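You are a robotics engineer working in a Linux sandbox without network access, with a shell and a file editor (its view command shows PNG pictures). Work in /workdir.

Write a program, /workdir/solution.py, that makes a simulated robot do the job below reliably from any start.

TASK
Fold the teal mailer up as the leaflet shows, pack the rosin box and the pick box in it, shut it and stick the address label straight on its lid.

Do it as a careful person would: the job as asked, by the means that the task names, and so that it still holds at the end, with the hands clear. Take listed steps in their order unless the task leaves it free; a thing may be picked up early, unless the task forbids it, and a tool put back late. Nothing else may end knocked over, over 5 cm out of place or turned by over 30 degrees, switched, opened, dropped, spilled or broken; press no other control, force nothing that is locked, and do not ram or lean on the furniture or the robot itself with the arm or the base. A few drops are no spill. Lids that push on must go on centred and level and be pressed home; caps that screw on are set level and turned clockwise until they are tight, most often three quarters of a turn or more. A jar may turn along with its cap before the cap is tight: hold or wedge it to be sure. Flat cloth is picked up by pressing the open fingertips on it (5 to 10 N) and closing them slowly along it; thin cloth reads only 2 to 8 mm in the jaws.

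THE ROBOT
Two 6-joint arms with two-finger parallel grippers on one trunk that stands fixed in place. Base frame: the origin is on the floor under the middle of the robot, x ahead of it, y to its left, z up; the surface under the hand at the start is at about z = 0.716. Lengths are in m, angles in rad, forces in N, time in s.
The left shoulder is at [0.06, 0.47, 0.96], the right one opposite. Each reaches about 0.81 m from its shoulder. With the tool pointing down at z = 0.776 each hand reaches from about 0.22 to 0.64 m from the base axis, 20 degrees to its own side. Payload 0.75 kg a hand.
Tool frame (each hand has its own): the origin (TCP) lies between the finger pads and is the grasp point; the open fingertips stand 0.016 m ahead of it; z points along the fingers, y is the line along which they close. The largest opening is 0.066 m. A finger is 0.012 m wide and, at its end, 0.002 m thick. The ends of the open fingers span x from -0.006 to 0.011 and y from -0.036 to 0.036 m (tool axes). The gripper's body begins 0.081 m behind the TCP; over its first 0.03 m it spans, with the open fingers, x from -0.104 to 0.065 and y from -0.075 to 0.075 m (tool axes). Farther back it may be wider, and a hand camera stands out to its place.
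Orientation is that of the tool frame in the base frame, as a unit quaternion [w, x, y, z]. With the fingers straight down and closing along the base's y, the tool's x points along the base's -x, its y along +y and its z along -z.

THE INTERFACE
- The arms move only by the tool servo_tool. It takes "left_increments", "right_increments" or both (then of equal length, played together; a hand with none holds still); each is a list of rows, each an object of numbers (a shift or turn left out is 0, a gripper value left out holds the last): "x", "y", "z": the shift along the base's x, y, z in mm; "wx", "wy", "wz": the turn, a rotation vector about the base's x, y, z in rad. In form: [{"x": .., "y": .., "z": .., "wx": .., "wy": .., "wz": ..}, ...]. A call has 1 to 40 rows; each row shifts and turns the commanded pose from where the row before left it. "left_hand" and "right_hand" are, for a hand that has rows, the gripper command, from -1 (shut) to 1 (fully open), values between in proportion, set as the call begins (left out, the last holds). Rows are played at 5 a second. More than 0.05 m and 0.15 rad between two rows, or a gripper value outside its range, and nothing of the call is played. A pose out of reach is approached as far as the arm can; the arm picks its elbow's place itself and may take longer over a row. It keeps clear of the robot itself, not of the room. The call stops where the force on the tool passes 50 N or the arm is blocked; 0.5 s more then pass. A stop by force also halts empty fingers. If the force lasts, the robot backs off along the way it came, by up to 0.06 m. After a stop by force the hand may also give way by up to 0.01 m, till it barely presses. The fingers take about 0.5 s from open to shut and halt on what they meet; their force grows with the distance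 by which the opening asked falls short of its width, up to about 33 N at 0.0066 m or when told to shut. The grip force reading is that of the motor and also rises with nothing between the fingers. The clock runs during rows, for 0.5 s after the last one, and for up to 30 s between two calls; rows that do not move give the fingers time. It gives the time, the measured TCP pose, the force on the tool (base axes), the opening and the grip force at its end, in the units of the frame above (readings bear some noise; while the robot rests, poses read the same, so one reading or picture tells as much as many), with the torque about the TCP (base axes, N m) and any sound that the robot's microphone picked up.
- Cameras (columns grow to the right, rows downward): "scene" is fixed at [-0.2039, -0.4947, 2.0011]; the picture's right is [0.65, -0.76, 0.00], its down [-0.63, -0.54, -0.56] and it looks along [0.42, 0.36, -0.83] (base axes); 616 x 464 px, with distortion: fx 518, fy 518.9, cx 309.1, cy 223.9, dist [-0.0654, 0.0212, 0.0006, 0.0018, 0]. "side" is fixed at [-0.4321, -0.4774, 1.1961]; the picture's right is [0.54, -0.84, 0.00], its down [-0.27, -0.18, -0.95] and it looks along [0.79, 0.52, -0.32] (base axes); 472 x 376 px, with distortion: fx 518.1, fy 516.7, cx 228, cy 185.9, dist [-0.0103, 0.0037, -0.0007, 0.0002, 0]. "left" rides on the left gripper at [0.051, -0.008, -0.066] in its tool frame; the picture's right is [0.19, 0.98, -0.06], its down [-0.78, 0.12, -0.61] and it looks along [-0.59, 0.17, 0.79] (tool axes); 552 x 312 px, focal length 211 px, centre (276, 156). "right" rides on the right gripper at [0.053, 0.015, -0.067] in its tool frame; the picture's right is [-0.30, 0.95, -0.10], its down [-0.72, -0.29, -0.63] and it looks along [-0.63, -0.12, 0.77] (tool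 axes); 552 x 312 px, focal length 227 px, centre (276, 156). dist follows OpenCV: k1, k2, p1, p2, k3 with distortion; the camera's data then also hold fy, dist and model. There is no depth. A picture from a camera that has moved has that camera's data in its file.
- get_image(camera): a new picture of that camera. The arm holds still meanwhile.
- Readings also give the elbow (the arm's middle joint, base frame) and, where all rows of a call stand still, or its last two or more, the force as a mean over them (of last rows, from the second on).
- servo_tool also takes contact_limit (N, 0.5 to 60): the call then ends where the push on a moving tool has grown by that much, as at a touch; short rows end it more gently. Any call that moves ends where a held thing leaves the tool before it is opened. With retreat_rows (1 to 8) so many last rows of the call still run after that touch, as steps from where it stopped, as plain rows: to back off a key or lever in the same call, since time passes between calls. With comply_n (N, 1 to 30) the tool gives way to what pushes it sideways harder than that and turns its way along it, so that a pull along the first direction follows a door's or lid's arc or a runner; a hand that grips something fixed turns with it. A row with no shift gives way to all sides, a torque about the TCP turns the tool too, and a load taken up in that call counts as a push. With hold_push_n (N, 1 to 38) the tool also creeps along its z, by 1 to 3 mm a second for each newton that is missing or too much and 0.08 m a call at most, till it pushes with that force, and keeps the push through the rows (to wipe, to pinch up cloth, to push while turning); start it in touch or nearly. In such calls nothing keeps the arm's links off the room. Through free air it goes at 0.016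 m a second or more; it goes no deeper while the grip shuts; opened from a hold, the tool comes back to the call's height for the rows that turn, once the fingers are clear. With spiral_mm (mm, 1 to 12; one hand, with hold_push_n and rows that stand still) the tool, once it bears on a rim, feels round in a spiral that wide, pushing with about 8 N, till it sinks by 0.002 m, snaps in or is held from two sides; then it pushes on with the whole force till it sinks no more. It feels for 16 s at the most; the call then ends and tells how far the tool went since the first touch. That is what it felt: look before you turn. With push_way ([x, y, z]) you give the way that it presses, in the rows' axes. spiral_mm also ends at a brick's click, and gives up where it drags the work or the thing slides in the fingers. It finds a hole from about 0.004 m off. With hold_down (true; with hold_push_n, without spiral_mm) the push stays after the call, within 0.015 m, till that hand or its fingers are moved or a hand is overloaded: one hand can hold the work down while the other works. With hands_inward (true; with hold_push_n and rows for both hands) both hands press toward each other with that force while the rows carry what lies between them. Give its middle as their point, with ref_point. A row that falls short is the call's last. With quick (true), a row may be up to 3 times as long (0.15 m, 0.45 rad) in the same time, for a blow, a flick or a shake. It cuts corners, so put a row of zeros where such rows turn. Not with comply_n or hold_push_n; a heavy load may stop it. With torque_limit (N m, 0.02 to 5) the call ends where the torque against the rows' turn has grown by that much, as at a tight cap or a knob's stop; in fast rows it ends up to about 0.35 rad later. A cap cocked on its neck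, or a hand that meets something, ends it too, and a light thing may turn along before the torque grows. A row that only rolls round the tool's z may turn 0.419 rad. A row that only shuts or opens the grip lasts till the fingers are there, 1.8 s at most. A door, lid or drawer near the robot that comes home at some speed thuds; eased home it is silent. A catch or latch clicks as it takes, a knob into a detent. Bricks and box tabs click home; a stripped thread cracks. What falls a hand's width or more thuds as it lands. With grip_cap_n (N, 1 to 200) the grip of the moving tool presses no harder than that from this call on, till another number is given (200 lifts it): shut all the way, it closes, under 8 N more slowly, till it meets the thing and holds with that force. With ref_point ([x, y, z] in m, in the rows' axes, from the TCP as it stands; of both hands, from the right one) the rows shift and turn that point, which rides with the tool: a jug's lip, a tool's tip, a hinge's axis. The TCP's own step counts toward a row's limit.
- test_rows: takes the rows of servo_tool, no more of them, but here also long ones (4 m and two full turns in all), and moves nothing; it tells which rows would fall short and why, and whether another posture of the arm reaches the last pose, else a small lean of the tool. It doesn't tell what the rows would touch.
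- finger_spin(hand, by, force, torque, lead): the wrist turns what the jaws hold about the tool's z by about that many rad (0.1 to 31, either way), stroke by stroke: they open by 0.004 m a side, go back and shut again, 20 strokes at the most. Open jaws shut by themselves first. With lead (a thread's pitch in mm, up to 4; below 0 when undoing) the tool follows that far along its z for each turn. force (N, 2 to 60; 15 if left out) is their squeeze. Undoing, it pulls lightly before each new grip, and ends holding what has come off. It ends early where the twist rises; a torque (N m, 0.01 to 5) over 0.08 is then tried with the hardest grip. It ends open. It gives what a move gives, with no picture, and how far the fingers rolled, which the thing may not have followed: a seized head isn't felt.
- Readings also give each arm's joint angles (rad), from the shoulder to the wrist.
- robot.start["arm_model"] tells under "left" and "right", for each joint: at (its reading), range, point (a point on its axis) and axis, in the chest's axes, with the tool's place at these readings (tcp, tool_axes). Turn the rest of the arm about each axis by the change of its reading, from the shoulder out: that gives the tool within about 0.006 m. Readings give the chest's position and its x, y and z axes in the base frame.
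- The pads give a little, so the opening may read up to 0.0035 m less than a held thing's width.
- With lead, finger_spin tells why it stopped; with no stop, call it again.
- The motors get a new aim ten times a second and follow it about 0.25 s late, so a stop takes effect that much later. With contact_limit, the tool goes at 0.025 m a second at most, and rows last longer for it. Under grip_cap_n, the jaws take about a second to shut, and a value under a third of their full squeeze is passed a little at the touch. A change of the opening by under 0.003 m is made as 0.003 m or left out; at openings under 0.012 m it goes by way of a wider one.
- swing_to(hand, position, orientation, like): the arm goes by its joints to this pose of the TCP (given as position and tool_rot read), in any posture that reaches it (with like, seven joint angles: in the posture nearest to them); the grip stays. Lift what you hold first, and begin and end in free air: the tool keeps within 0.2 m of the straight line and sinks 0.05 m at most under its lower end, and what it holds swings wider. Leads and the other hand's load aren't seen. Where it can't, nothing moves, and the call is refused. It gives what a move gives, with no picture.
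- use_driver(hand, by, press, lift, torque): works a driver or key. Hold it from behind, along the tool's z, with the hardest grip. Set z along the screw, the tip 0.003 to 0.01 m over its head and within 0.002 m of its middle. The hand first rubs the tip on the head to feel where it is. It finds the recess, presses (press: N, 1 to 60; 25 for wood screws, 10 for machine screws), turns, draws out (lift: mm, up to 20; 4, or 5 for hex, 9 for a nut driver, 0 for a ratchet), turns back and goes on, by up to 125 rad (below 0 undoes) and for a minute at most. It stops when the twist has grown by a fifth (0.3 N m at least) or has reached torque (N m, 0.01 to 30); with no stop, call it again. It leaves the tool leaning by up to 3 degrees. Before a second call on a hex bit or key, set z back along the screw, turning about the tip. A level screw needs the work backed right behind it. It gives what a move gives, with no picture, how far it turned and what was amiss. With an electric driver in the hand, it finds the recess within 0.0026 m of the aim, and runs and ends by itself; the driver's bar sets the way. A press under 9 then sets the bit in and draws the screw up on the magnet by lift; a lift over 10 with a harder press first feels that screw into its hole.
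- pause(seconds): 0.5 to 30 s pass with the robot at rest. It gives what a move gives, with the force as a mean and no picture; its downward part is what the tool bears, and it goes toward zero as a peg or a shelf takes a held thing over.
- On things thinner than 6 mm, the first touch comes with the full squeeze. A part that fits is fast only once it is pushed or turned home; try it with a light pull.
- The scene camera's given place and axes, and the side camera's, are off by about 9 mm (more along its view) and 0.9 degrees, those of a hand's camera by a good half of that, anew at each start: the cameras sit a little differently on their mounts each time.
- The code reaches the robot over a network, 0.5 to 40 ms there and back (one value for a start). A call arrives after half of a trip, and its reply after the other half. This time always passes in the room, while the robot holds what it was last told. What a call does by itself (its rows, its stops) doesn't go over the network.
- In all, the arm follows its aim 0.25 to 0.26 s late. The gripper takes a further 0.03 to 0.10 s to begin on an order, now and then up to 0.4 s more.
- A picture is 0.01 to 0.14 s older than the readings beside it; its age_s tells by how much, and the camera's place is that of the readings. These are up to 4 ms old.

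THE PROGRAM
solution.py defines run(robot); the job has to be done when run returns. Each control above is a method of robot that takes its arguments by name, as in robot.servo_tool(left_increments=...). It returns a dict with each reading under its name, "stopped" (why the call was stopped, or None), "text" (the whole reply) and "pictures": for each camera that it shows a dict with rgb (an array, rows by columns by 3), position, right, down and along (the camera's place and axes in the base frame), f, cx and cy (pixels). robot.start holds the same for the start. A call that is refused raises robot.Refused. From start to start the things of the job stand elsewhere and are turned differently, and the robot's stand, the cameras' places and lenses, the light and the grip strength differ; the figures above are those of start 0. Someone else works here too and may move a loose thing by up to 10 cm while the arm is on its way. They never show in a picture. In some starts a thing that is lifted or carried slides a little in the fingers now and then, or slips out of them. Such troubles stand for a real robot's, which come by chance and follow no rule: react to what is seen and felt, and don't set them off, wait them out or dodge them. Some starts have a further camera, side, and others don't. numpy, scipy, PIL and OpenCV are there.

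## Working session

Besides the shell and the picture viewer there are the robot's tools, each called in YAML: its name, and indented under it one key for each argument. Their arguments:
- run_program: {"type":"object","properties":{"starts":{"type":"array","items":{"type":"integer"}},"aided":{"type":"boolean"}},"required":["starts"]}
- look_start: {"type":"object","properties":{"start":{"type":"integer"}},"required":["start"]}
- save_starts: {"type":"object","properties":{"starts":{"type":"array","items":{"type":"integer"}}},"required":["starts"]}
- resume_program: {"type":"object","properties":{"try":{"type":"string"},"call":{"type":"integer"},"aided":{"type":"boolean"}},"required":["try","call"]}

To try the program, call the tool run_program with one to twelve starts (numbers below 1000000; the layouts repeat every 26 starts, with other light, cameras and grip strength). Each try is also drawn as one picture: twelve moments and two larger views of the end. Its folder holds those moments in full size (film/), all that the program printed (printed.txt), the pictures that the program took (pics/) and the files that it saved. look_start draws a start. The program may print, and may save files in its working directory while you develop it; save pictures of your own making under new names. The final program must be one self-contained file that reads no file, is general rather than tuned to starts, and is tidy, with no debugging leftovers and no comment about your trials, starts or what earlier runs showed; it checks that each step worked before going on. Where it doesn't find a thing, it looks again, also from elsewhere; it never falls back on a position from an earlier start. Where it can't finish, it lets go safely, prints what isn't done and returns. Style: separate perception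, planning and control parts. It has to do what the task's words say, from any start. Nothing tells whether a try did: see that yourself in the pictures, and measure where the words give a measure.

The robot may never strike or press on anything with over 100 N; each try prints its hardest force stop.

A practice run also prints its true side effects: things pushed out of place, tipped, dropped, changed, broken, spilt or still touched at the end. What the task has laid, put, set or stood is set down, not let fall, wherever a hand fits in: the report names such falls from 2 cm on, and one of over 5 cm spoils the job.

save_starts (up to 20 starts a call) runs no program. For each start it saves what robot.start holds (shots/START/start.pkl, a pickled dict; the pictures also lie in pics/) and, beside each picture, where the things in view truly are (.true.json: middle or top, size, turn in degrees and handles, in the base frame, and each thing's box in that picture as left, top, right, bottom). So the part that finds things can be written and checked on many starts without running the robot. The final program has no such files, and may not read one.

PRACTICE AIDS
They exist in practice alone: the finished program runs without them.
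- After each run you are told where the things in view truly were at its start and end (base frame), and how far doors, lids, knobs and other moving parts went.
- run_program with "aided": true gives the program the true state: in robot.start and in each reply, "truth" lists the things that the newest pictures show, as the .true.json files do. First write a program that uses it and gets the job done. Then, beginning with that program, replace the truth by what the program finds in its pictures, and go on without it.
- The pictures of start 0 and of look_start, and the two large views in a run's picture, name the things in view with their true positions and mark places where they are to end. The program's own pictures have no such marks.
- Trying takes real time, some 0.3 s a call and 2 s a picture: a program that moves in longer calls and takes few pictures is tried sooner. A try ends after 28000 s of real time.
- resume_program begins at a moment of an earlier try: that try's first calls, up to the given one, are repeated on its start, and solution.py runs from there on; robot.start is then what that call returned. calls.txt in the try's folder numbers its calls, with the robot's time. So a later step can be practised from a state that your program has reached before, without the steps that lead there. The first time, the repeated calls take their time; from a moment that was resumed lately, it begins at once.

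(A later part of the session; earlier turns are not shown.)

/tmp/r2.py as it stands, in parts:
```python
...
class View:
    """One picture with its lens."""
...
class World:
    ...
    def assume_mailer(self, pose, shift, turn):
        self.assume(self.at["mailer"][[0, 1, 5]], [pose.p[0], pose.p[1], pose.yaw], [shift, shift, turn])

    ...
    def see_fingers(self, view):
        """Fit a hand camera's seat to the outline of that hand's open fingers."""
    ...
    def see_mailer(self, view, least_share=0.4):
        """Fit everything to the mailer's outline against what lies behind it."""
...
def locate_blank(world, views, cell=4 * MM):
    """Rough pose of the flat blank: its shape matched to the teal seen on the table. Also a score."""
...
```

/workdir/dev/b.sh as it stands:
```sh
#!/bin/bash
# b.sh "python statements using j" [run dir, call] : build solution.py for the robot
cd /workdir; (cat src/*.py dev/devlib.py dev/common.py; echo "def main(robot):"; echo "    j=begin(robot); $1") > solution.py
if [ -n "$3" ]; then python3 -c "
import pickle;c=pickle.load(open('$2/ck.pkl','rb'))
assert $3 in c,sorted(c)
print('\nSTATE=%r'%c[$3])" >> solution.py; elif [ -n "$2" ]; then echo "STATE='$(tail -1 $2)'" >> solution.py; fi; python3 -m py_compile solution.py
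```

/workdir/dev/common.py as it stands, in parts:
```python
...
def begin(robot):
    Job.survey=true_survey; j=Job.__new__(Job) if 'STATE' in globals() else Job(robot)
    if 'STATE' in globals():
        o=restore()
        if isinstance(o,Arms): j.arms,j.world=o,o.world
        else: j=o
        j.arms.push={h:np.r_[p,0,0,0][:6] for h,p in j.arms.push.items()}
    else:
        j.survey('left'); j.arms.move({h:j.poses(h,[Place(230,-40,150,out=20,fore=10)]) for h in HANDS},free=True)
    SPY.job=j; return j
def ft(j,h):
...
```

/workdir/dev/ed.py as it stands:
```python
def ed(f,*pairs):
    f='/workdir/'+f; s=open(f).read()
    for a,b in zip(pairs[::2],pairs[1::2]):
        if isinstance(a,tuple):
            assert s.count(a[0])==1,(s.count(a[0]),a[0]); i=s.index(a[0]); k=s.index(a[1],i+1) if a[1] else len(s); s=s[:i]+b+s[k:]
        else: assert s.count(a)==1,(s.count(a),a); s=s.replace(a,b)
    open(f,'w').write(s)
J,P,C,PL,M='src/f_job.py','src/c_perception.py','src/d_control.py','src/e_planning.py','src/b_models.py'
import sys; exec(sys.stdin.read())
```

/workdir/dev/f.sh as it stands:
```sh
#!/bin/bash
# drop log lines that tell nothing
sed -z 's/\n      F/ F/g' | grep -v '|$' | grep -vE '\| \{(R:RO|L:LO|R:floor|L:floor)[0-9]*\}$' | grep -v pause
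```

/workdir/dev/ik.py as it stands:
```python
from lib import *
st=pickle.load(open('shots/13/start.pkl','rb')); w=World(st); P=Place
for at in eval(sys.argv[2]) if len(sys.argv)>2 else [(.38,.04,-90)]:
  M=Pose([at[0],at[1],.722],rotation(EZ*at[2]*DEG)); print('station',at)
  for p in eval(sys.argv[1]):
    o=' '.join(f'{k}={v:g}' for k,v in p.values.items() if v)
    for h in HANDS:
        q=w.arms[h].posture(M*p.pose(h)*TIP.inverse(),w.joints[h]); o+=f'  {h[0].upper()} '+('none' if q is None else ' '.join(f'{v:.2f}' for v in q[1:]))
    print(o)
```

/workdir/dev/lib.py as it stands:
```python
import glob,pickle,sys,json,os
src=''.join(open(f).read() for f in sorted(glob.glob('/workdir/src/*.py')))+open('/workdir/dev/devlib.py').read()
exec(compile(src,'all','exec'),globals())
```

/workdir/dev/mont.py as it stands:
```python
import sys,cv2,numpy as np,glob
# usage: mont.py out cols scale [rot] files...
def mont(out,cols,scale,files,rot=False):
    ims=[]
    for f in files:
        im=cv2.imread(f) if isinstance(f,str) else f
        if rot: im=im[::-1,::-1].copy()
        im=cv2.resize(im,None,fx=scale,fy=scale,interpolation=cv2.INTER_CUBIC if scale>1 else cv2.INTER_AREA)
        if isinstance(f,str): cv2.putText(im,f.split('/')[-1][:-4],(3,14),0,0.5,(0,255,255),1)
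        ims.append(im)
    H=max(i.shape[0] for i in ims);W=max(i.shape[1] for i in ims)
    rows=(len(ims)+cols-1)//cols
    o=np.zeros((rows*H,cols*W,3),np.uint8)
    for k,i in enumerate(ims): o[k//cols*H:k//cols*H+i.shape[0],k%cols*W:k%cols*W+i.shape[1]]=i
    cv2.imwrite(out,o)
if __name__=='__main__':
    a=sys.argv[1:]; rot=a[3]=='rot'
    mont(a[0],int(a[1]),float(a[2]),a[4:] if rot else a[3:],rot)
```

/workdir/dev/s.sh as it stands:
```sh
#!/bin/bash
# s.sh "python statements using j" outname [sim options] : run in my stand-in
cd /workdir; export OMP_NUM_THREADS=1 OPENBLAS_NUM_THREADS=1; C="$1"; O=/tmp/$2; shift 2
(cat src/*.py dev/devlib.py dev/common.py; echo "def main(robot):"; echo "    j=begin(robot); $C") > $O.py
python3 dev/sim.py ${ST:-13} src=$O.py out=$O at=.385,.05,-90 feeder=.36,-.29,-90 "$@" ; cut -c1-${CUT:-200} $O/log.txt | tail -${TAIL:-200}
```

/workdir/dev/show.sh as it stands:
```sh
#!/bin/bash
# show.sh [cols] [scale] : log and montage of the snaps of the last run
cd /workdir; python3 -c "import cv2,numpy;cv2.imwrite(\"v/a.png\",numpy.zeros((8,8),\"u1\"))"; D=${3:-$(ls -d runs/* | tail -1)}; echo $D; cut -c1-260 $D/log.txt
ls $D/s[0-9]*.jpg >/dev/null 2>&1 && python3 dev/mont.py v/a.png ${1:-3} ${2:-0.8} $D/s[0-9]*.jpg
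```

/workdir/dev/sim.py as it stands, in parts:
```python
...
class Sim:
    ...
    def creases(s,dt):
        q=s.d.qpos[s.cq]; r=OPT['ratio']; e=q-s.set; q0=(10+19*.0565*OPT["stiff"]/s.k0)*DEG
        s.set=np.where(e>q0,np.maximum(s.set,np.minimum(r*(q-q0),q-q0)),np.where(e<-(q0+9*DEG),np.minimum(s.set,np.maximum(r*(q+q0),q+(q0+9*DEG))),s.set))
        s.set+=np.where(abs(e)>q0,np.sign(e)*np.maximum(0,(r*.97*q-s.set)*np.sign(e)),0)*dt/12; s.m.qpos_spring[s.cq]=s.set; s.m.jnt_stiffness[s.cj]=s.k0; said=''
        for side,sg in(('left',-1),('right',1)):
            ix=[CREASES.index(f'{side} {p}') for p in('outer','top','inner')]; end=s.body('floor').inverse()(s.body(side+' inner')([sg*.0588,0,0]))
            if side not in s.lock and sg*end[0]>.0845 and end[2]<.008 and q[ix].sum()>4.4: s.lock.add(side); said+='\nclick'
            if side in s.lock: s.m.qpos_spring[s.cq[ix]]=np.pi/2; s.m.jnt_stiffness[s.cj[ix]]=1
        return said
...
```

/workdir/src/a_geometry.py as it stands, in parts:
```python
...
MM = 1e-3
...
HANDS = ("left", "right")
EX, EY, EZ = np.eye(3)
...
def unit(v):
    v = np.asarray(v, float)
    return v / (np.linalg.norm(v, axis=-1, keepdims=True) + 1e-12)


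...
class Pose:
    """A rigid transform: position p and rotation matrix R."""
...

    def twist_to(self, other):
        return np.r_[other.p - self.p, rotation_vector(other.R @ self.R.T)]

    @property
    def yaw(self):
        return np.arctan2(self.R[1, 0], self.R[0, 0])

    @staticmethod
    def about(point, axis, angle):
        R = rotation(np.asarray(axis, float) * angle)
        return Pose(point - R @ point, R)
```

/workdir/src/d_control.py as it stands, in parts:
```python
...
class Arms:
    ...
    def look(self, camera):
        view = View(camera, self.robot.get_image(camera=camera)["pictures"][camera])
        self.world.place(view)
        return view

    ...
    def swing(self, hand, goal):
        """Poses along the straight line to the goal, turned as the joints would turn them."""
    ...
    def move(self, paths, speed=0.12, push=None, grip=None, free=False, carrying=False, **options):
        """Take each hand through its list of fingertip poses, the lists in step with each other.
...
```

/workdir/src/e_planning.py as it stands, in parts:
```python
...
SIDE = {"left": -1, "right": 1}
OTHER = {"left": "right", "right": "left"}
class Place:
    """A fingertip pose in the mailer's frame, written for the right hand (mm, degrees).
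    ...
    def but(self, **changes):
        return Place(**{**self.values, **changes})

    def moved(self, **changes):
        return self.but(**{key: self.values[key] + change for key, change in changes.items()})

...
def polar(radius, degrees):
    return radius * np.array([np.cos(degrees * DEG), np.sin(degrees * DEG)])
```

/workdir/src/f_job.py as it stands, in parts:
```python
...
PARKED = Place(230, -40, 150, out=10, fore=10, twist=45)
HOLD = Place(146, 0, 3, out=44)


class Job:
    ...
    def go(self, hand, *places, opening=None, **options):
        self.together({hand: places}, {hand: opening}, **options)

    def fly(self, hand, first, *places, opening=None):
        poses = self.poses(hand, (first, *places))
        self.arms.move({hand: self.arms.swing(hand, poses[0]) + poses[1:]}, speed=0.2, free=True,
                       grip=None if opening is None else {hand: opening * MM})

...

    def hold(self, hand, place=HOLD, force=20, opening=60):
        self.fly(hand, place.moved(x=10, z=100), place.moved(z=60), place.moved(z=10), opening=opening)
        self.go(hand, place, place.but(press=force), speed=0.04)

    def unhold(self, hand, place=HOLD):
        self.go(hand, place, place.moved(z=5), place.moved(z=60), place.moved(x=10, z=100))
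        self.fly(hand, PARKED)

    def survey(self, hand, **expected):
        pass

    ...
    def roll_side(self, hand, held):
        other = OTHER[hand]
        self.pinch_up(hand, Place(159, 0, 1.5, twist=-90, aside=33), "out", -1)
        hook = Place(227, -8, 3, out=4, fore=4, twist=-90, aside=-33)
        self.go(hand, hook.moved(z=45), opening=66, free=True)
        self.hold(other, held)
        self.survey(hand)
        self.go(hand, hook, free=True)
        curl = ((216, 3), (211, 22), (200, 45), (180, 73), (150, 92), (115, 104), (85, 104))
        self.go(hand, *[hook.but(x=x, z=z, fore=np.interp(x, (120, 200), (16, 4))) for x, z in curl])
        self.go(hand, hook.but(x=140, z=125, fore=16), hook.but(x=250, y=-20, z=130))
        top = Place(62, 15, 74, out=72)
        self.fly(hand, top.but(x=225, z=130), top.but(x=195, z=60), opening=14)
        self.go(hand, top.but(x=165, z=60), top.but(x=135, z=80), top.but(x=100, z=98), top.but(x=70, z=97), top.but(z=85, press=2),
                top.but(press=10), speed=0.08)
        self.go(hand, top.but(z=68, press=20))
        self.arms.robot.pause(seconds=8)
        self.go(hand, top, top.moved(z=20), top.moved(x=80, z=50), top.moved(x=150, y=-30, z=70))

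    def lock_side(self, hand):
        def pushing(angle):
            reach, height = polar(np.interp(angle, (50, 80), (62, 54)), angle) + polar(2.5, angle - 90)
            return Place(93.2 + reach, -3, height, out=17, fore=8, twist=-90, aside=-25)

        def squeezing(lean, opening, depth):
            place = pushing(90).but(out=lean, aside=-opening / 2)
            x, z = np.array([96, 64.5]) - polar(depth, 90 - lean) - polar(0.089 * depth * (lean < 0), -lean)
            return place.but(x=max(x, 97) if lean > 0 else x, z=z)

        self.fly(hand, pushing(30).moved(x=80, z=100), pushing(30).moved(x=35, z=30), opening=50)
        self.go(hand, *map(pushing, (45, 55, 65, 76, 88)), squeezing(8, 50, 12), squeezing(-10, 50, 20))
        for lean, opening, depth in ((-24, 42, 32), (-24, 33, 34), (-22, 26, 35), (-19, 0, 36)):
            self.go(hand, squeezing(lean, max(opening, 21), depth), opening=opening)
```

View /workdir/v/a.png

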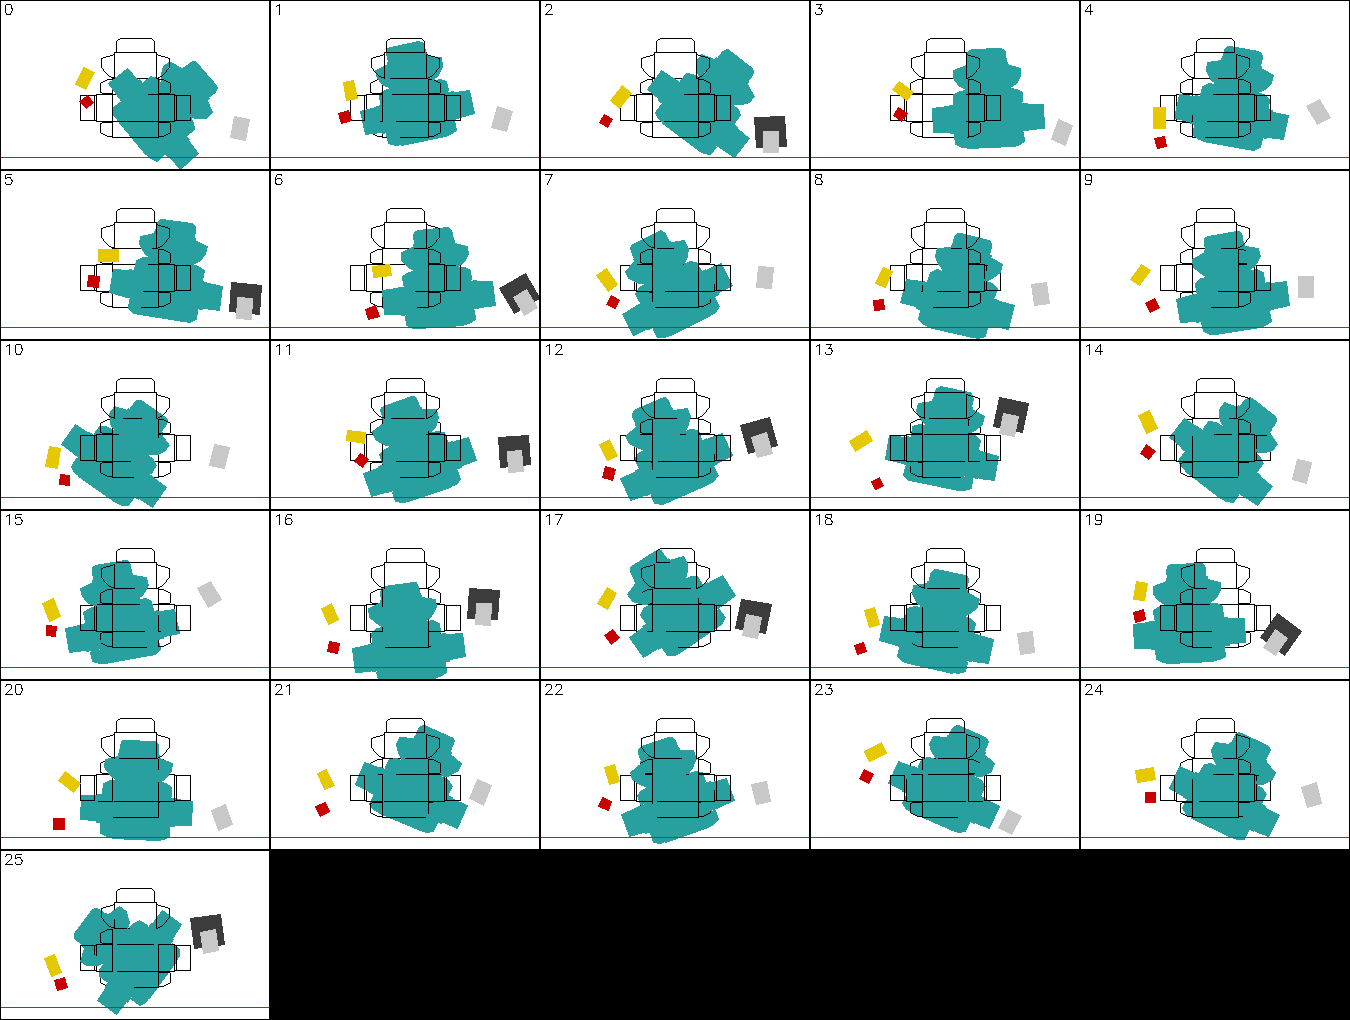

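```bash
cd /workdir && python3 dev/ed.py <<'E'
ed(J,("    def lock_side(self, hand):",None),'''    def lock_side(self, hand):
        def pushing(angle):
            reach, height = polar(np.interp(angle, (50, 80), (62, 54)), angle) + polar(2.5, angle - 90)
            return Place(93.2 + reach, -3, height, out=17, fore=8, twist=-90, aside=-25)

        def squeezing(lean, opening, depth):
            place = pushing(90).but(out=lean, aside=-opening / 2)
            x, z = np.array([96, 64.5]) - polar(depth, 90 - lean) - polar(0.089 * depth * (lean < 0), -lean)
            return place.but(x=max(x, 97) if lean > 0 else x, z=z)

        self.arms.heard = ""
        self.fly(hand, pushing(30).moved(x=80, z=100), pushing(30).moved(x=35, z=30), opening=50)
        self.go(hand, *map(pushing, (45, 55, 65, 76, 88)), squeezing(8, 50, 12), squeezing(-10, 50, 20))
        for lean, opening, depth in ((-24, 42, 32), (-24, 33, 34), (-22, 26, 35), (-19, 0, 36)):
            self.go(hand, squeezing(lean, max(opening, 21), depth), opening=opening)
        shut = squeezing(-19, 21, 36)
        self.go(hand, shut, opening=0, grip_cap_n=10)
        for force in (6, 10, 14):
            if self.arms.heard.count("click") < 2:
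                self.go(hand, shut.but(press=force))
        self.go(hand, shut, opening=36, grip_cap_n=200)
        self.go(hand, Place(89, -3, 45, out=-8, fore=8, twist=-90), Place(89, -3, 80, fore=8, twist=-90),
                Place(130, -20, 120, fore=8, twist=-90))
        return self.arms.heard.count("click") >= 2

    def fold_side(self, hand, held):
        self.roll_side(hand, held)
        self.lock_side(hand)
        self.fly(hand, PARKED)
        self.unhold(OTHER[hand], held)
''',
'''        self.go(hand, place, place.moved(z=5), place.moved(z=60), place.moved(x=10, z=100))
''','''        self.go(hand, place, place.moved(z=5), place.moved(z=15), self.above(place))
''',
'''        self.fly(hand, place.moved(x=10, z=100), place.moved(z=60), place.moved(z=10), opening=opening)
''','''        self.fly(hand, self.above(place), place.moved(z=10), opening=opening)
''',
'''    def hold(self''','''    @staticmethod
    def above(place):
        return place.moved(x=60, y=-15, z=30) if place.values["z"] > 50 else place.moved(x=5, z=100)

    def hold(self''',
'HOLD = Place(146, 0, 3, out=44)\n','HOLD = Place(146, 0, 3, out=44)\nHOLD_WALL = Place(72, -10, 68, out=72)\n',
'''    def survey(self, hand, **expected):''','''    def calibrate(self):
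        world, arms = self.world, self.arms
        pictures = arms.robot.start["pictures"]
        score, pose = locate_blank(world, [View(camera, data) for camera, data in pictures.items()])
        world.assume_mailer(pose, 12 * MM, 0.05)
        aside = {hand: Pose([0.3, -0.3 * SIDE[hand], 0.98], np.diag([-1.0, 1, -1])) for hand in HANDS}
        arms.move(aside, free=True)
        for camera in set(pictures) - set(HANDS):
            world.see_mailer(arms.look(camera))
        for hand in HANDS:
            for place in (Place(40, 70, 170, fore=-5, twist=90), Place(30, 0, 130, out=15, twist=63), Place(10, 60, 110),
                          Place(120, 30, 70, out=25), Place(130, -40, 70, fore=-10, twist=-59), Place(100, -30, 60, out=10),
                          Place(120, 80, 60, out=30, twist=90), Place(130, 20, 90, out=-5, twist=121)):
                self.fly(hand, place)
                view = arms.look(hand)
                if place.values["z"] > 120:
                    world.see_fingers(view)
                world.see_mailer(view)
            arms.move({hand: arms.swing(hand, aside[hand])}, free=True)

    def survey(self, hand, **expected):''')
ed('dev/common.py',"    else:\n        j.survey('left')","    elif 'OPT' in globals():\n        j.survey('left')")
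E
python3 dev/ik.py "[Place(62,54,200,out=85,twist=t) for t in (0,90,180,-90)]+[Place(62,30,135,out=90,twist=t) for t in (0,90,170,-90)]" "[(.34,0,-90)]"
time dev/s.sh "j.raise_back_wall('left');j.fold_back_wall('left');j.fold_front_wall('left');j.fold_ears('left');j.fold_ears('right');j.fold_side('left',HOLD);j.fold_side('right',HOLD_WALL)" all ratio=.62 at=.385,0,-90 feeder=.37,-.36,-90 | dev/f.sh | tail -90
```

```text
station (0.34, 0, -90)
x=62 y=54 z=200 out=85  L 0.55 1.96 1.96 1.19 -2.56  R 0.55 1.95 1.96 1.19 -2.56
x=62 y=54 z=200 out=85 twist=90  L 0.56 1.95 1.95 1.20 -0.99  R 0.56 1.94 1.95 1.20 -0.99
x=62 y=54 z=200 out=85 twist=180  L 0.56 1.96 1.96 1.20 0.57  R 0.56 1.96 1.96 1.20 0.57
x=62 y=54 z=200 out=85 twist=-90  L 0.55 1.97 1.96 1.20 2.14  R 0.55 1.97 1.96 1.20 2.14
x=62 y=30 z=135 out=90  L 0.76 1.99 2.09 1.37 -2.80  R 0.76 1.99 2.09 1.37 -2.80
x=62 y=30 z=135 out=90 twist=90  L 0.77 1.98 2.09 1.37 -1.23  R 0.77 1.98 2.09 1.37 -1.23
x=62 y=30 z=135 out=90 twist=170  L 0.78 1.98 2.09 1.37 0.16  R 0.78 1.98 2.09 1.37 0.16
x=62 y=30 z=135 out=90 twist=-90  L 0.76 2.00 2.10 1.37 1.90  R 0.76 2.00 2.10 1.37 1.90
12 R 40,-15,5 F1,0,27 | back=6 M384,1,727/-90 {R:floor12}
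   tight left j5 0.21 slack 0.21
   tight left j5 0.21 slack 0.21
14 L -106,32,47 e-1,7,2 | back=83 lid=-1 LBE=24 LW=-2 RBE=-4 M383,1,727/-90 {!R.rail:RBE1 !R.rail:RW0 L:LBE5 L:LW0 L:table16 R:floor13}
   tight left j5 0.19 slack 0.47
   tight left j5 0.19 slack 0.47
16 L -175,32,122 | back=47 lid=1 LBE=10 {L:LBE3 R:floor17}
18 R 231,-41,149 | back=46
20 R 146,0,4 F1,-1,28 | back=45 RT=2 {R:RO14}
21 L -187,120,102 w0.0 | back=44 {R:RO15}
23 L -70,2,33 e1,7,11 F-3,0,16 | back=152 lid=4 LBE=-17 LT=2 LW=6 RFE=1 RBE=-17 M382,1,727/-89 {L:back11 L:LW2 L:lid4 R:RO16}
25 L -179,113,95 | back=90 lid=2 LBE=-4 RBE=-10 M373,1,727/-87 {L:back9 L:LBE3 L:LW1 R:RO15}
26 L -230,-40,148 | back=89 M373,1,727/-86 {R:RO14}
27 R 151,-1,103 | M373,1,727/-87 {R:RO11}
32 L -100,-85,1 e-1,-1,2 F8,5,12 | M373,1,727/-86 {L:LO24 L:table17}
33 L -100,-85,0 F-8,-5,20 | {L:LO20 L:table16}
34 L -100,-84,0 F-5,-2,19 w61.4 | {L:LFE9 L:LO22}
35 L -100,-81,13 e-1,-4,0 F-8,-7,24 w60.1 | front=25 back=90 LO=1 M375,2,728/-86/tilt1 {L:LFE6 L:LO25}
36 L -98,-78,76 e1,1,3 w66.0 | front=9 M375,1,727/-86 {L:LO20}
41 L 7,-49,53 e2,-8,3 | front=62 M376,1,728/-87/tilt1 {L:front5 L:table9 R:RO15}
42 L 10,9,33 e5,-4,9 F-5,-5,16 w43.7 | front=154 LFE=-18 RFE=-18 M377,1,727/-87 {L:front12 R:RO13}
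44 L -100,-59,108 | front=94 back=89 LFE=-10 LT=1 RFE=-10 RBE=-9 M380,1,727/-88 {L:front12 R:RO14}
47 R 146,0,13 | LW=5
48 R 146,0,4 F1,-2,28 | M380,1,727/-87 {R:RO14}
49 L -100,106,16 w0.0 | back=88 LW=1 M380,1,727/-88 {L:LW0 R:RO14}
50 L -130,56,13 e0,2,2 | back=91 LBE=9 M380,1,727/-87 {L:LBE1 R:RO14}
51 L -68,56,35 e-1,-3,-2 w48.2 | back=77 LBE=130 LO=-4 RO=3 M380,1,733/-88/tilt4 {L:LBE3 R:RO16}
52 L -67,51,39 e0,1,2 w9.8 | back=90 lid=-1 LBE=163 RO=4 RT=3 M380,1,734/-88/tilt4 {L:back5 L:LBE4 R:RO17}
54 L -146,42,111 w48.0 | back=88 lid=1 LBE=97 LO=-2 M380,1,729/-88/tilt1 {L:LBE2 R:RO14}
55 L -100,-106,17 w0.0 | M380,1,728/-88 {R:RO14}
56 L -130,-54,11 | LFE=9 LO=-1 {L:LFE0 R:RO14}
57 L -71,-52,36 e-4,7,-1 w48.2 | front=81 back=89 LFE=125 LO=-5 RFE=-9 RO=5 M380,1,738/-88/tilt6 {!L.cam:LI0 L:LFE3 R:RO17}
58 L -71,-50,34 e-4,0,-3 w10.0 | front=92 LFE=160 RFE=-8 RO=3 M379,1,733/-87/tilt4 {L:front7 L:LFE5 R:RO16}
60 L -146,-42,110 w48.0 | front=88 LFE=95 LBE=96 LO=-3 RO=1 M379,1,729/-88/tilt1 {L:LFE2 R:RO15}
61 L -230,-40,149 | front=89 LO=-1 M379,1,728/-88/tilt1 {R:RO14}
62 R 151,-1,103 | RT=2 M379,1,728/-88 {R:RO13}
64 L -146,0,13 w60.0 | RBE=-8
65 L -146,0,4 F-2,-2,28 | LT=2 M379,1,727/-88 {L:LO14}
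67 R 130,56,13 e0,2,2 | back=91 RBE=9 {L:LO16 R:RBE0}
68 R 67,55,36 e0,-4,-1 w48.2 | back=75 LFE=94 LO=3 RBE=129 RO=-1 RT=1 M380,1,733/-87/tilt4 {!R.cam:RI0 L:LO19 R:RBE3}
69 R 67,51,39 e0,1,2 w9.8 | back=90 lid=-1 LO=4 LT=3 RBE=163 M380,1,734/-87/tilt4 {L:LO16 R:back5 R:RBE4}
71 R 146,42,112 w48.0 | back=88 lid=1 RBE=97 M380,1,728/-87 {L:LO16 R:RBE2}
73 R 130,-55,11 | front=92 RFE=10 M380,1,727/-87 {L:LO14 R:RFE1}
74 R 71,-52,36 e4,7,-1 w48.2 | front=79 LO=5 RFE=124 RO=-5 M379,1,736/-88/tilt5 {!R.cam:RI0 L:LO18 R:RFE3}
75 R 71,-50,35 e4,0,-2 w9.9 | front=92 LO=3 RFE=161 M379,1,732/-88/tilt3 {L:LO16 R:front6 R:RFE5}
77 R 146,-42,110 w48.0 | front=88 RFE=95 RO=-1 M379,1,728/-88 {L:LO15 R:RFE2}
79 L -151,0,104 | LT=2 M380,1,728/-88 {L:LO13}
83 L -193,-1,1 F-1,-1,19 | back=89 RBE=96 M379,1,728/-88 {L:LT21}
84 L -193,-1,1 e-1,-1,2 F7,6,12 | {L:LT25 L:table17}
85 L -193,-1,0 F-6,-6,20 | {L:LT15 L:table17}
86 L -192,-1,0 F-4,-4,19 w61.4 | M380,1,728/-88 {L:LI8 L:LT20}
87 L -189,-1,13 e-5,-1,0 F-9,-6,24 w59.9 | LI=25 {L:LI7 L:LT23}
88 L -186,1,76 e1,1,2 w66.0 | LI=9 M380,-1,728/-88 {L:LT18}
89 L -193,-7,52 | front=89
91 R 146,0,4 F1,-2,28 | RT=2 M380,-1,727/-88 {R:RO14}
93 L -53,-7,107 e-1,1,1 | LO=67 LT=15 LI=50 {L:LI5 R:RO14}
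94 L -217,-20,133 | LO=34 LT=3 LI=25 {L:LI2 R:RO14}
96 L -64,18,71 e-2,3,-3 | LO=90 LT=41 LI=55 {L:LI9 R:RO14}
97 L -63,18,69 e-1,3,1 F-2,-1,28 | LT=57 LI=39 {L:LI14 L:LT6 R:RO15}
99 L -212,-15,144 | LO=55 LT=33 LI=36 {L:LI9 L:LT3 R:RO14}
100 L -159,-4,67 w50.0 | RFE=94 {R:RO14}
101 L -72,-1,43 e1,1,3 | LO=90 LT=52 LI=75 {L:LI7 L:LO1 R:RO14}
102 L -85,-1,30 e2,1,4 F-12,-7,7 w42.1 | LT=56 LI=100 {L:LI3 L:LO4 R:RO14}
103 L -89,-1,31 e3,2,6 w33.4 | LBE=95 LT=54 LI=110 {L:LI3 L:LO5 L:LT2 R:RO14}
104 L -91,0,32 e3,2,6 w26.5 | LFE=93 LBE=93 LT=53 LI=116 {L:LI4 L:LO4 L:LT1 R:RO13}
105 L -93,0,36 e1,2,10 w14.3 | LFE=90 LBE=90 LO=91 LT=45 LI=135 M380,-1,728/-88/tilt1 {L:LI32 L:LO28 L:LT10 R:RO13}
106 L -94,0,34 e1,2,8 F-9,-5,12 w16.3 | LO=90 LT=51 LI=129 M380,-1,727/-88 {L:LI13 L:LO11 L:LT4 R:RO13}
107 L -94,0,33 e1,2,7 F-5,-2,17 | LT=53 LI=126 {L:LI10 L:LO11 L:LT3 R:RO13}
108 L -94,0,31 e1,2,5 F-3,0,19 w17.2 | LT=54 LI=125 {L:LI10 L:LO12 L:LT3 R:RO13}
109 L -95,0,28 e0,2,1 F-1,1,20 w18.0 | LT=55 {L:LI9 L:LO12 L:LT3 R:RO14}
110 L -89,-3,30 e6,0,4 w36.2 | LO=89 LT=50 LI=116 RO=3 M380,-1,733/-88/tilt3 {L:LI3 L:LO4 R:RO14}
111 L -129,-21,121 | LFE=89 LBE=89 LO=58 LT=34 LI=78 RO=-2 RT=1 RI=2 M366,22,729/-86 {L:LI6 L:LO0 L:LT9 R:RI17 R:RO21 R:RT3}
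112 L -230,-40,150 | RO=-3 M366,22,728/-86/tilt1 {R:RI14}
113 R 151,0,103 | RI=1 M367,21,729/-86/tilt1 {R:RI13}
114 R 230,-40,150 | RO=-2
115 R 192,0,32 w66.0 | M367,21,728/-86/tilt1
117 R 192,0,1 F0,0,19 | RT=2 M367,21,728/-86 {R:RT22}
118 R 192,-1,1 F-7,7,12 | M367,21,728/-86/tilt1 {R:RT26 R:table17}
119 R 192,-1,0 F6,-7,20 | M367,21,728/-86 {R:RT15 R:table17}
120 R 191,-1,0 F3,-5,19 w61.6 | M367,20,728/-86 {R:RI8 R:RT23}
121 R 189,-1,13 e4,-1,0 F9,-7,24 w60.2 | RI=26 M367,21,728/-86 {R:RI7 R:RT22}
122 R 186,1,76 e0,1,2 w66.0 | RI=9 M367,23,728/-85 {R:RT19}
124 L -72,-10,78 w60.0 | LO=57
125 L -71,-11,67 F1,-1,26 | LFE=90 LBE=91 LT=33 LI=88 M367,23,727/-85 {L:LI11}
126 R 194,-8,6 | LFE=91 LBE=92 LO=58 LT=31 LI=90 M367,24,727/-85 {L:LI11}
127 R 53,-9,106 | front=90 LFE=92 LBE=94 LO=59 RO=72 RT=17 RI=40 M366,24,727/-85 {L:LI11 R:RI4}
128 R 217,-20,133 | LO=60 LT=32 LI=89 RO=37 RT=6 RI=18 {L:LI11 R:RI2}
129 R 215,23,110 e20,8,50 w14.0 | back=90 LO=61 LI=90 M366,25,727/-85 FORCE STOP {!R.cam:label feeder51 L:LI10}
EXC Trouble('a move was cut short') fold_side>roll_side>fly>_move>move
   self.fly(hand, top.but(x=225, z=130), top.but(x=195, z=60), opening=14)
real	0m41.391s
user	0m41.258s
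sys	0m0.121s
```

```bash
cd /workdir && python3 dev/ed.py <<'E'
ed(J,'''        self.go(hand, hook.but(x=140, z=125, fore=16), hook.but(x=250, y=-20, z=130))
''','''        self.go(hand, hook.but(x=140, z=125, fore=16), hook.but(x=240, y=-20, z=135))
''','''        self.fly(hand, top.but(x=225, z=130), top.but(x=195, z=60), opening=14)
        self.go(hand, top.but(x=165, z=60), top.but(x=135, z=80), top.but(x=100, z=98), top.but(x=70, z=97), top.but(z=85, press=2),
''','''        self.fly(hand, top.but(x=215, z=130, out=25), top.but(x=200, z=62, out=30), opening=14)
        self.go(hand, top.but(x=165, z=62, out=38), top.but(x=135, z=80, out=50), top.but(x=100, z=98, out=66), top.but(x=70, z=97), top.but(z=85, press=2),
''')
ed('dev/sim.py',"sg*end[0]>.0845 and end[2]<.008","sg*end[0]>.0845 and end[2]<.011")
E
dev/b.sh "j.calibrate();j.drag(Pose([.385,0,j.world.mailer.p[2]],rotation(-EZ*np.pi/2)));j.survey('left');j.raise_back_wall('left');j.fold_back_wall('left');j.fold_front_wall('left');j.fold_ears('left');j.fold_ears('right');j.fold_side('left',HOLD);j.fold_side('right',HOLD_WALL);snap('scene','left','right')"
```

```text
(no output)
```

run_program:
  starts: [9]
  aided: true

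```text
start 9: the program ran to its end; ended at 179 s after 88 calls; force stops 0; side effects: kit mailer left side is still touched; picture: runs/044_start9/film.png
truly, at the start (base frame, m): teal mailer middle [0.273, -0.071, 0.731], turned -81.0 degrees; rosin box middle [0.26, 0.251, 0.741], turned -62.0 degrees; teal mailer inside top [0.277, -0.071, 0.733], turned -81.0 degrees; pick box middle [0.383, 0.3, 0.739], turned 56.0 degrees; address label middle [0.334, -0.361, 0.805], turned -89.0 degrees; teal mailer left inner wall middle [0.242, 0.12, 0.731], turned to 0.0 degrees (shut 90.0, open 0.0); teal mailer left back ear middle [0.338, 0.054, 0.731], turned to 0.0 degrees (shut 90.0, open 0.0); teal mailer left wall top middle [0.248, 0.086, 0.731], turned to 0.0 degrees (shut 90.0, open 0.0); teal mailer left outer wall middle [0.253, 0.052, 0.731], turned to -0.0 degrees (shut 90.0, open 0.0); teal mailer left lid wing middle [0.424, 0.059, 0.731], turned to 0.0 degrees (shut 90.0, open 0.0); teal mailer right outer wall middle [0.292, -0.195, 0.731], turned to -0.0 degrees (shut 90.0, open 0.0); teal mailer right back ear middle [0.374, -0.17, 0.731], turned to 0.0 degrees (shut 90.0, open 0.0); teal mailer right wall top middle [0.298, -0.229, 0.731], turned to 0.0 degrees (shut 90.0, open 0.0); teal mailer right inner wall middle [0.303, -0.263, 0.731], turned to 0.0 degrees (shut 90.0, open 0.0); teal mailer right front ear middle [0.208, -0.197, 0.731], turned to -0.0 degrees (shut 90.0, open 0.0); teal mailer back wall middle [0.357, -0.058, 0.731], turned to -0.0 degrees (shut 90.0, open 0.0)
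truly, at the end (base frame, m): teal mailer middle [0.358, -0.015, 0.731], turned -78.0 degrees; rosin box middle [0.26, 0.251, 0.741], turned -62.0 degrees; teal mailer inside top [0.362, -0.014, 0.733], turned -78.0 degrees; pick box middle [0.383, 0.3, 0.739], turned 56.0 degrees; address label middle [0.334, -0.361, 0.805], turned -89.0 degrees; teal mailer left front ear middle [0.251, 0.078, 0.731], turned to 0.1 degrees (shut 90.0, open 0.0); teal mailer left outer wall middle [0.331, 0.107, 0.731], turned to -0.0 degrees (shut 90.0, open 0.0); teal mailer front wall middle [0.275, -0.033, 0.731], turned to 0.1 degrees (shut 90.0, open 0.0); teal mailer left wall top middle [0.324, 0.141, 0.731], turned to 1.1 degrees (shut 90.0, open 0.0); teal mailer left inner wall middle [0.316, 0.175, 0.732], turned to 0.1 degrees (shut 90.0, open 0.0); teal mailer left back ear middle [0.393, 0.109, 0.761], turned to -14.8 degrees (shut 90.0, open 0.0); teal mailer right lid wing middle [0.434, -0.106, 0.847], turned to 0.0 degrees (shut 90.0, open 0.0); label feeder middle [0.374, -0.36, 0.767], turned -89.0 degrees; teal mailer left lid wing middle [0.389, 0.1, 0.847], turned to 1.5 degrees (shut 90.0, open 0.0); teal mailer back wall middle [0.411, -0.003, 0.763], turned to 88.8 degrees (shut 90.0, open 0.0); teal mailer right inner wall middle [0.399, -0.204, 0.732], turned to -0.0 degrees (shut 90.0, open 0.0)
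truly, parts that move: teal mailer left inner wall turns from 90 (shut) to 0 (open) degrees: 0 at the start, 0 to 0.1 on the way, 0.1 at the end; teal mailer left back ear turns from 90 (shut) to 0 (open) degrees: 0 at the start, -30 to 16.4 on the way, -14.8 at the end; teal mailer left wall top turns from 90 (shut) to 0 (open) degrees: 0 at the start, 0 to 1.3 on the way, 1.1 at the end; teal mailer left outer wall turns from 90 (shut) to 0 (open) degrees: -0 at the start, -0 to 0.1 on the way, -0 at the end; teal mailer left lid wing turns from 90 (shut) to 0 (open) degrees: 0 at the start, -1.5 to 1.5 on the way, 1.5 at the end; teal mailer right outer wall turns from 90 (shut) to 0 (open) degrees: -0 at the start, -0.1 to -0 on the way, -0 at the end; teal mailer right back ear turns from 90 (shut) to 0 (open) degrees: 0 at the start, -31.7 to 0 on the way, -15.7 at the end; teal mailer right wall top turns from 90 (shut) to 0 (open) degrees: 0 at the start, 0 to 1.5 on the way, 1.3 at the end
```

```bash
cd /workdir; dev/show.sh | dev/f.sh | cut -c1-170
```

```text
runs/044_start9
1 L -359,83,255 e0,-2,-5 w65.9 R 233,-9,256 e-1,0,-4 w65.9 | M273,-71,731/-81
2 see scene 272 0.79 est [263.6 -78.7 720.8] -80.8 dtip 
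3 see side 266 0.72 est [265.  -75.7 728.8] -80.9 dtip 
5 see left 209 0.95 est [270.6 -73.  729.8] -81.2 dtip [  7.4 -14.   -1.4] 
7 see left 194 0.93 est [270.5 -73.5 729.9] -81.2 dtip [0.6 1.2 1.7] 
9 see left 163 0.94 est [271.6 -72.9 729.8] -81.3 dtip [-1.6  1.6  0.6] 
11 see left 213 0.87 est [270.8 -73.3 730.5] -81.2 dtip [1.8 0.8 1.1] 
13 see left 52 0.75 est [271.3 -73.2 730.4] -81.3 dtip [1.9 0.5 0.9] 
15 see left 166 0.9 est [271.  -73.4 730.3] -81.2 dtip [0.2 0.4 0.5] 
17 see left 155 0.96 est [270.8 -72.9 729.3] -81.2 dtip [ 0.3 -1.2 -0.6] 
19 see left 67 0.77 est [270.9 -72.9 729.2] -81.3 dtip [ 1.4 -0.5  0.5] 
22 see right 202 0.96 est [273.5 -71.7 730.3] -81.1 dtip [-10.6  -9.6   0.1] 
24 see right 206 0.94 est [273.2 -71.2 730.1] -81.1 dtip [0.4 1.4 2.5] 
26 see right 147 0.9 est [273.5 -71.2 730.4] -81.1 dtip [ 1.6 -0.1  0.7] 
28 see right 200 0.84 est [273.8 -70.5 730.9] -81.1 dtip [0.6 2.7 1.5] 
30 see right 73 0.86 est [274.2 -70.7 730.6] -81.0 dtip [-2.  1.  1.] 
32 see right 190 0.8 est [274.3 -70.7 730.6] -81.0 dtip [ 0.1 -0.3 -0.2] 
34 see right 155 0.95 est [274.3 -71.  730.5] -81.0 dtip [-0.1  0.5  0.2] 
36 see right 70 0.88 est [274.4 -71.1 730.5] -81.0 dtip [-0.5 -1.   0.3] 
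39 L -128,137,3 e2,-6,1 F-1,-10,12 R 30,116,2 e2,-2,1 F5,-11,13 | M357,-17,731/-79
40 L -159,0,130 R 160,-1,130 | M358,-17,731/-79
   true  M358,-17,731/-79
44 see left 233 0.95 est [359.7 -16.8 730.5] -79.2 dtip [ 0.1 -0.1 -0. ] 
   true  M358,-17,731/-79
48 see left 95 0.9 est [360.  -17.1 730.5] -79.0 dtip [-0.   0.1  0.2] 
54 L -109,79,14 e-3,2,0 w60.5 | back=24 LBE=9 M359,-15,731/-78
55 L -104,78,77 e2,-1,3 w65.9 | back=3 lid=-1 M358,-15,734/-78/tilt3
58 R 40,-15,6 e0,0,3 F2,-4,37 w61.0 | back=4 M358,-15,731/-78
   true back=4 lid=-1 M358,-15,731/-78
61 see left 155 0.72 est [359.9 -15.2 730.5] -77.7 dtip [0.4 0.8 0.2] back=4 lid=-1
   tight left j5 0.25 slack 0.37
   tight left j5 0.25 slack 0.37
64 L -107,32,48 e-2,7,3 w54.5 | back=84 LBE=16
   tight left j5 0.24 slack 0.61
   tight left j5 0.24 slack 0.61
66 L -175,32,122 w54.0 | back=42 LBE=5 LW=-2
70 R 147,0,6 e1,0,3 F7,-5,44 w60.8 | RT=1
71 L -187,120,100 e-1,0,-2 w0.0 | back=41
   true back=41 lid=-1 LBE=5 LW=-2 RT=1 M358,-15,731/-78
74 see left 121 0.8 est [360.  -14.6 730.5] -77.8 dtip [ 0.7 -0.  -0.8] back=42 lid=-1 LBE=5 RT=1
75 L -67,181,32 | back=42 LW=1
76 L -68,11,36 e3,16,14 F1,8,16 | back=146 LBE=-20 LT=1 LW=2 RFE=1 RBE=-20
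78 L -178,112,94 | back=149? LBE=-15 RBE=-16 RT=2
79 L -230,-39,150 | back=89
80 R 151,0,105 e0,0,2 w59.9 | lid=2 RT=1
   true back=89 lid=2 LBE=-15 LT=1 LW=2 RFE=1 RBE=-16 RT=1 M358,-15,731/-78
85 see left 85 0.93 est [359.4 -14.2 730.5] -77.6 dtip [ 0.3  0.9 -0.6] back=89 lid=2 LBE=-15 LT=1 LW=2 RBE=-16 RT=1
88 L -101,-85,1 | left hand out of reach, approached as far as the arm can: row 2 (row 2: the arm would meet the robot's body; short by 0.006 m and 
EXC Trouble('a move was cut short') fold_front_wall>pinch_up>go>together>_move>move
   self.arms.move({hand: self.poses(hand, path) for hand, path in places.items()},
```

View /workdir/runs/044_start9/film.png

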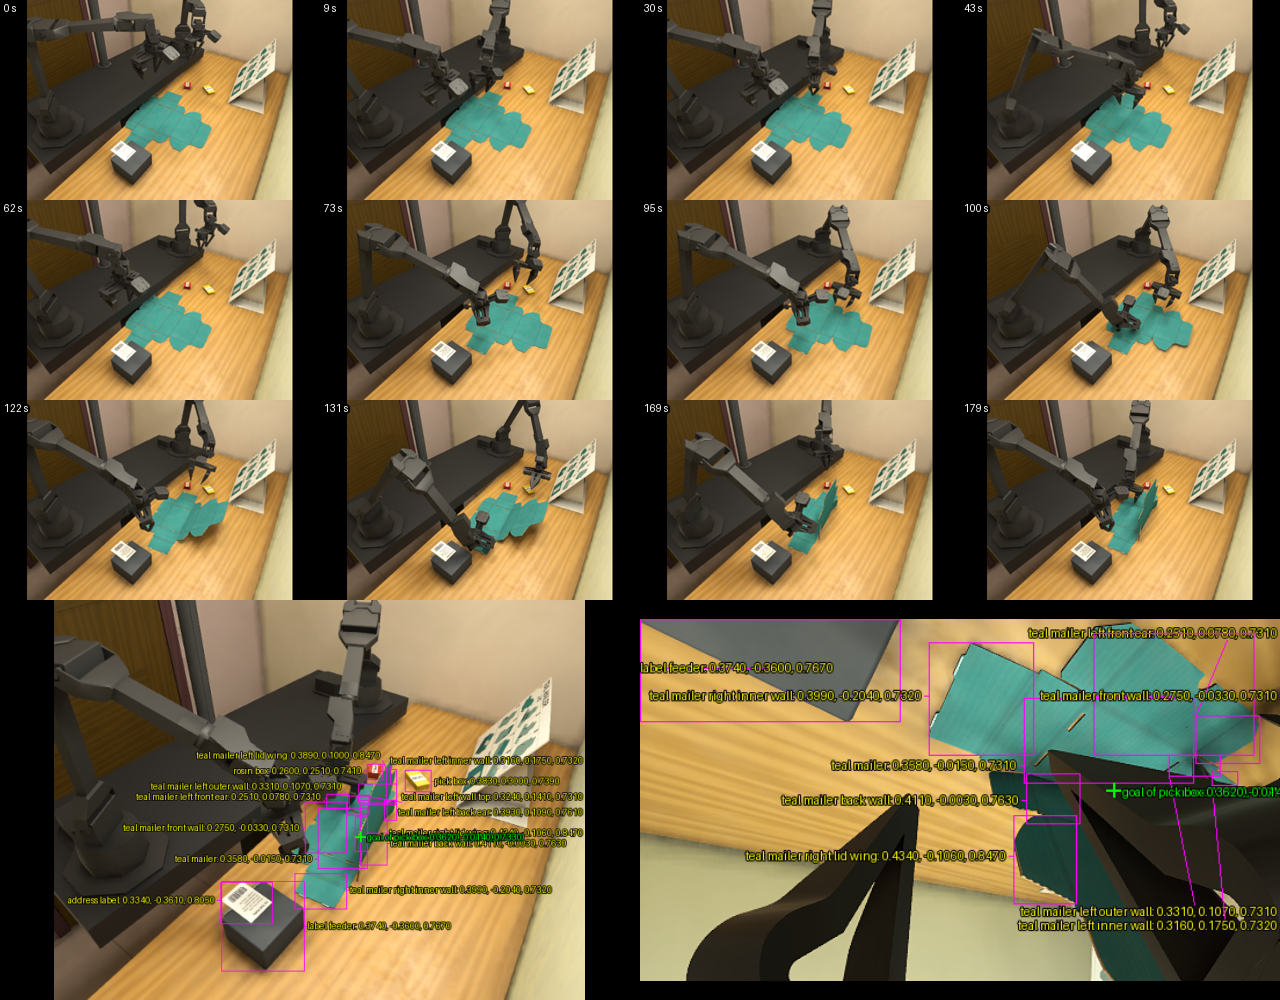

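```bash
cd /workdir && python3 dev/ed.py <<'E'
ed(J,"np.r_[3 * unit(b.p - a.p) - 7 * EZ, 0, 0, 0]","np.r_[5 * unit(b.p - a.p) - 14 * EZ, 0, 0, 0]")
E
dev/b.sh "j.drag(Pose([.385,0,j.world.mailer.p[2]],rotation(-EZ*np.pi/2)));snap('left')" runs/044_start9 37; grep -n "" runs/044_start9/log.txt | sed -n 36,42p | cut -c1-150
```

```text
36:36 see right 70 0.88 est [274.4 -71.1 730.5] -81.0 dtip [-0.5 -1.   0.3] 
37:37 R 231,-9,249 |
38:38 L -77,11,11 e3,1,-1 w0.0 R 79,9,12 w0.0 |
39:39 L -128,137,3 e2,-6,1 F-1,-10,12 R 30,116,2 e2,-2,1 F5,-11,13 | M357,-17,731/-79
40:40 L -159,0,130 R 160,-1,130 | M358,-17,731/-79
41:41 L -161,1,131 w65.9 R 161,1,131 w65.9 |
42:   true  M358,-17,731/-79
```

resume_program:
  try: "044_start9"
  call: 37
  aided: true

```text
start 9: the program ran to its end; ended at 68 s after 2 calls; force stops 1, the hardest at 52 N; side effects: kit mailer is still touched; picture: runs/045_start9/film.png
truly, at the start (base frame, m): teal mailer middle [0.273, -0.071, 0.731], turned -81.0 degrees; rosin box middle [0.26, 0.251, 0.741], turned -62.0 degrees; teal mailer inside top [0.277, -0.071, 0.733], turned -81.0 degrees; pick box middle [0.383, 0.3, 0.739], turned 56.0 degrees; address label middle [0.334, -0.361, 0.805], turned -89.0 degrees; teal mailer left inner wall middle [0.242, 0.12, 0.731], turned to 0.0 degrees (shut 90.0, open 0.0); teal mailer left back ear middle [0.338, 0.054, 0.731], turned to 0.0 degrees (shut 90.0, open 0.0); teal mailer left wall top middle [0.248, 0.086, 0.731], turned to 0.0 degrees (shut 90.0, open 0.0); teal mailer left outer wall middle [0.253, 0.052, 0.731], turned to -0.0 degrees (shut 90.0, open 0.0); teal mailer left lid wing middle [0.424, 0.059, 0.731], turned to 0.0 degrees (shut 90.0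, open 0.0); teal mailer right outer wall middle [0.292, -0.195, 0.731], turned to -0.0 degrees (shut 90.0, open 0.0); teal mailer right back ear middle [0.374, -0.17, 0.731], turned to 0.0 degrees (shut 90.0, open 0.0); teal mailer right wall top middle [0.298, -0.229, 0.731], turned to 0.0 degrees (shut 90.0, open 0.0); teal mailer right inner wall middle [0.303, -0.263, 0.731], turned to 0.0 degrees (shut 90.0, open 0.0); teal mailer right front ear middle [0.208, -0.197, 0.731], turned to -0.0 degrees (shut 90.0, open 0.0); teal mailer back wall middle [0.357, -0.058, 0.731], turned to -0.0 degrees (shut 90.0, open 0.0)
truly, at the end (base frame, m): teal mailer middle [0.317, -0.042, 0.731], turned -81.0 degrees; rosin box middle [0.26, 0.251, 0.741], turned -62.0 degrees; teal mailer inside top [0.321, -0.041, 0.733], turned -81.0 degrees; pick box middle [0.383, 0.3, 0.739], turned 56.0 degrees; address label middle [0.334, -0.361, 0.805], turned -89.0 degrees; teal mailer left outer wall middle [0.297, 0.081, 0.731], turned to 0.0 degrees (shut 90.0, open 0.0); teal mailer right outer wall middle [0.336, -0.165, 0.731], turned to 0.1 degrees (shut 90.0, open 0.0); teal mailer left back ear middle [0.382, 0.084, 0.731], turned to 0.0 degrees (shut 90.0, open 0.0); teal mailer left wall top middle [0.291, 0.116, 0.731], turned to 0.0 degrees (shut 90.0, open 0.0); teal mailer right back ear middle [0.418, -0.141, 0.731], turned to 0.1 degrees (shut 90.0, open 0.0); teal mailer right wall top middle [0.342, -0.2, 0.731], turned to -0.0 degrees (shut 90.0, open 0.0); teal mailer left inner wall middle [0.286, 0.15, 0.731], turned to 0.0 degrees (shut 90.0, open 0.0); teal mailer right front ear middle [0.252, -0.168, 0.731], turned to 0.1 degrees (shut 90.0, open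 0.0); teal mailer back wall middle [0.401, -0.028, 0.731], turned to 0.0 degrees (shut 90.0, open 0.0); teal mailer right inner wall middle [0.347, -0.234, 0.731], turned to -0.0 degrees (shut 90.0, open 0.0); teal mailer left front ear middle [0.216, 0.057, 0.731], turned to 0.0 degrees (shut 90.0, open 0.0)
truly, parts that move: teal mailer left inner wall turns from 90 (shut) to 0 (open) degrees: 0 at the start, 0 to 0 on the way, 0 at the end; teal mailer left back ear turns from 90 (shut) to 0 (open) degrees: 0 at the start, 0 to 0 on the way, 0 at the end; teal mailer left wall top turns from 90 (shut) to 0 (open) degrees: 0 at the start, 0 to 0 on the way, 0 at the end; teal mailer left outer wall turns from 90 (shut) to 0 (open) degrees: -0 at the start, -0 to -0 on the way, 0 at the end; teal mailer left lid wing turns from 90 (shut) to 0 (open) degrees: 0 at the start, 0 to 0 on the way, 0 at the end; teal mailer right outer wall turns from 90 (shut) to 0 (open) degrees: -0 at the start, -0 to 0.1 on the way, 0.1 at the end; teal mailer right back ear turns from 90 (shut) to 0 (open) degrees: 0 at the start, 0 to 0.1 on the way, 0.1 at the end; teal mailer right wall top turns from 90 (shut) to 0 (open) degrees: 0 at the start, 0 to 0 on the way, -0 at the end
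```

```bash
cd /workdir; dev/show.sh | dev/f.sh | cut -c1-170
```

```text
runs/045_start9
38 L -77,11,11 e3,1,-1 w0.0 R 79,10,12 w0.0 | M273,-71,731/-81
39 L -112,75,3 e18,-68,1 R 55,63,3 e27,-55,1 | M317,-42,731/-81 stopped in row 11 (right hand): the force on the tool passed its limit at 52 N (the readings are from afte
EXC Trouble('a move was cut short') drag>_move>move
   self.arms.move(paths, speed=0.06, push={hand: [np.zeros(6)] + [np.r_[5 * unit(b.p - a.p) - 14 * EZ, 0, 0, 0] for a, b in zip(path, path[1:])]
```

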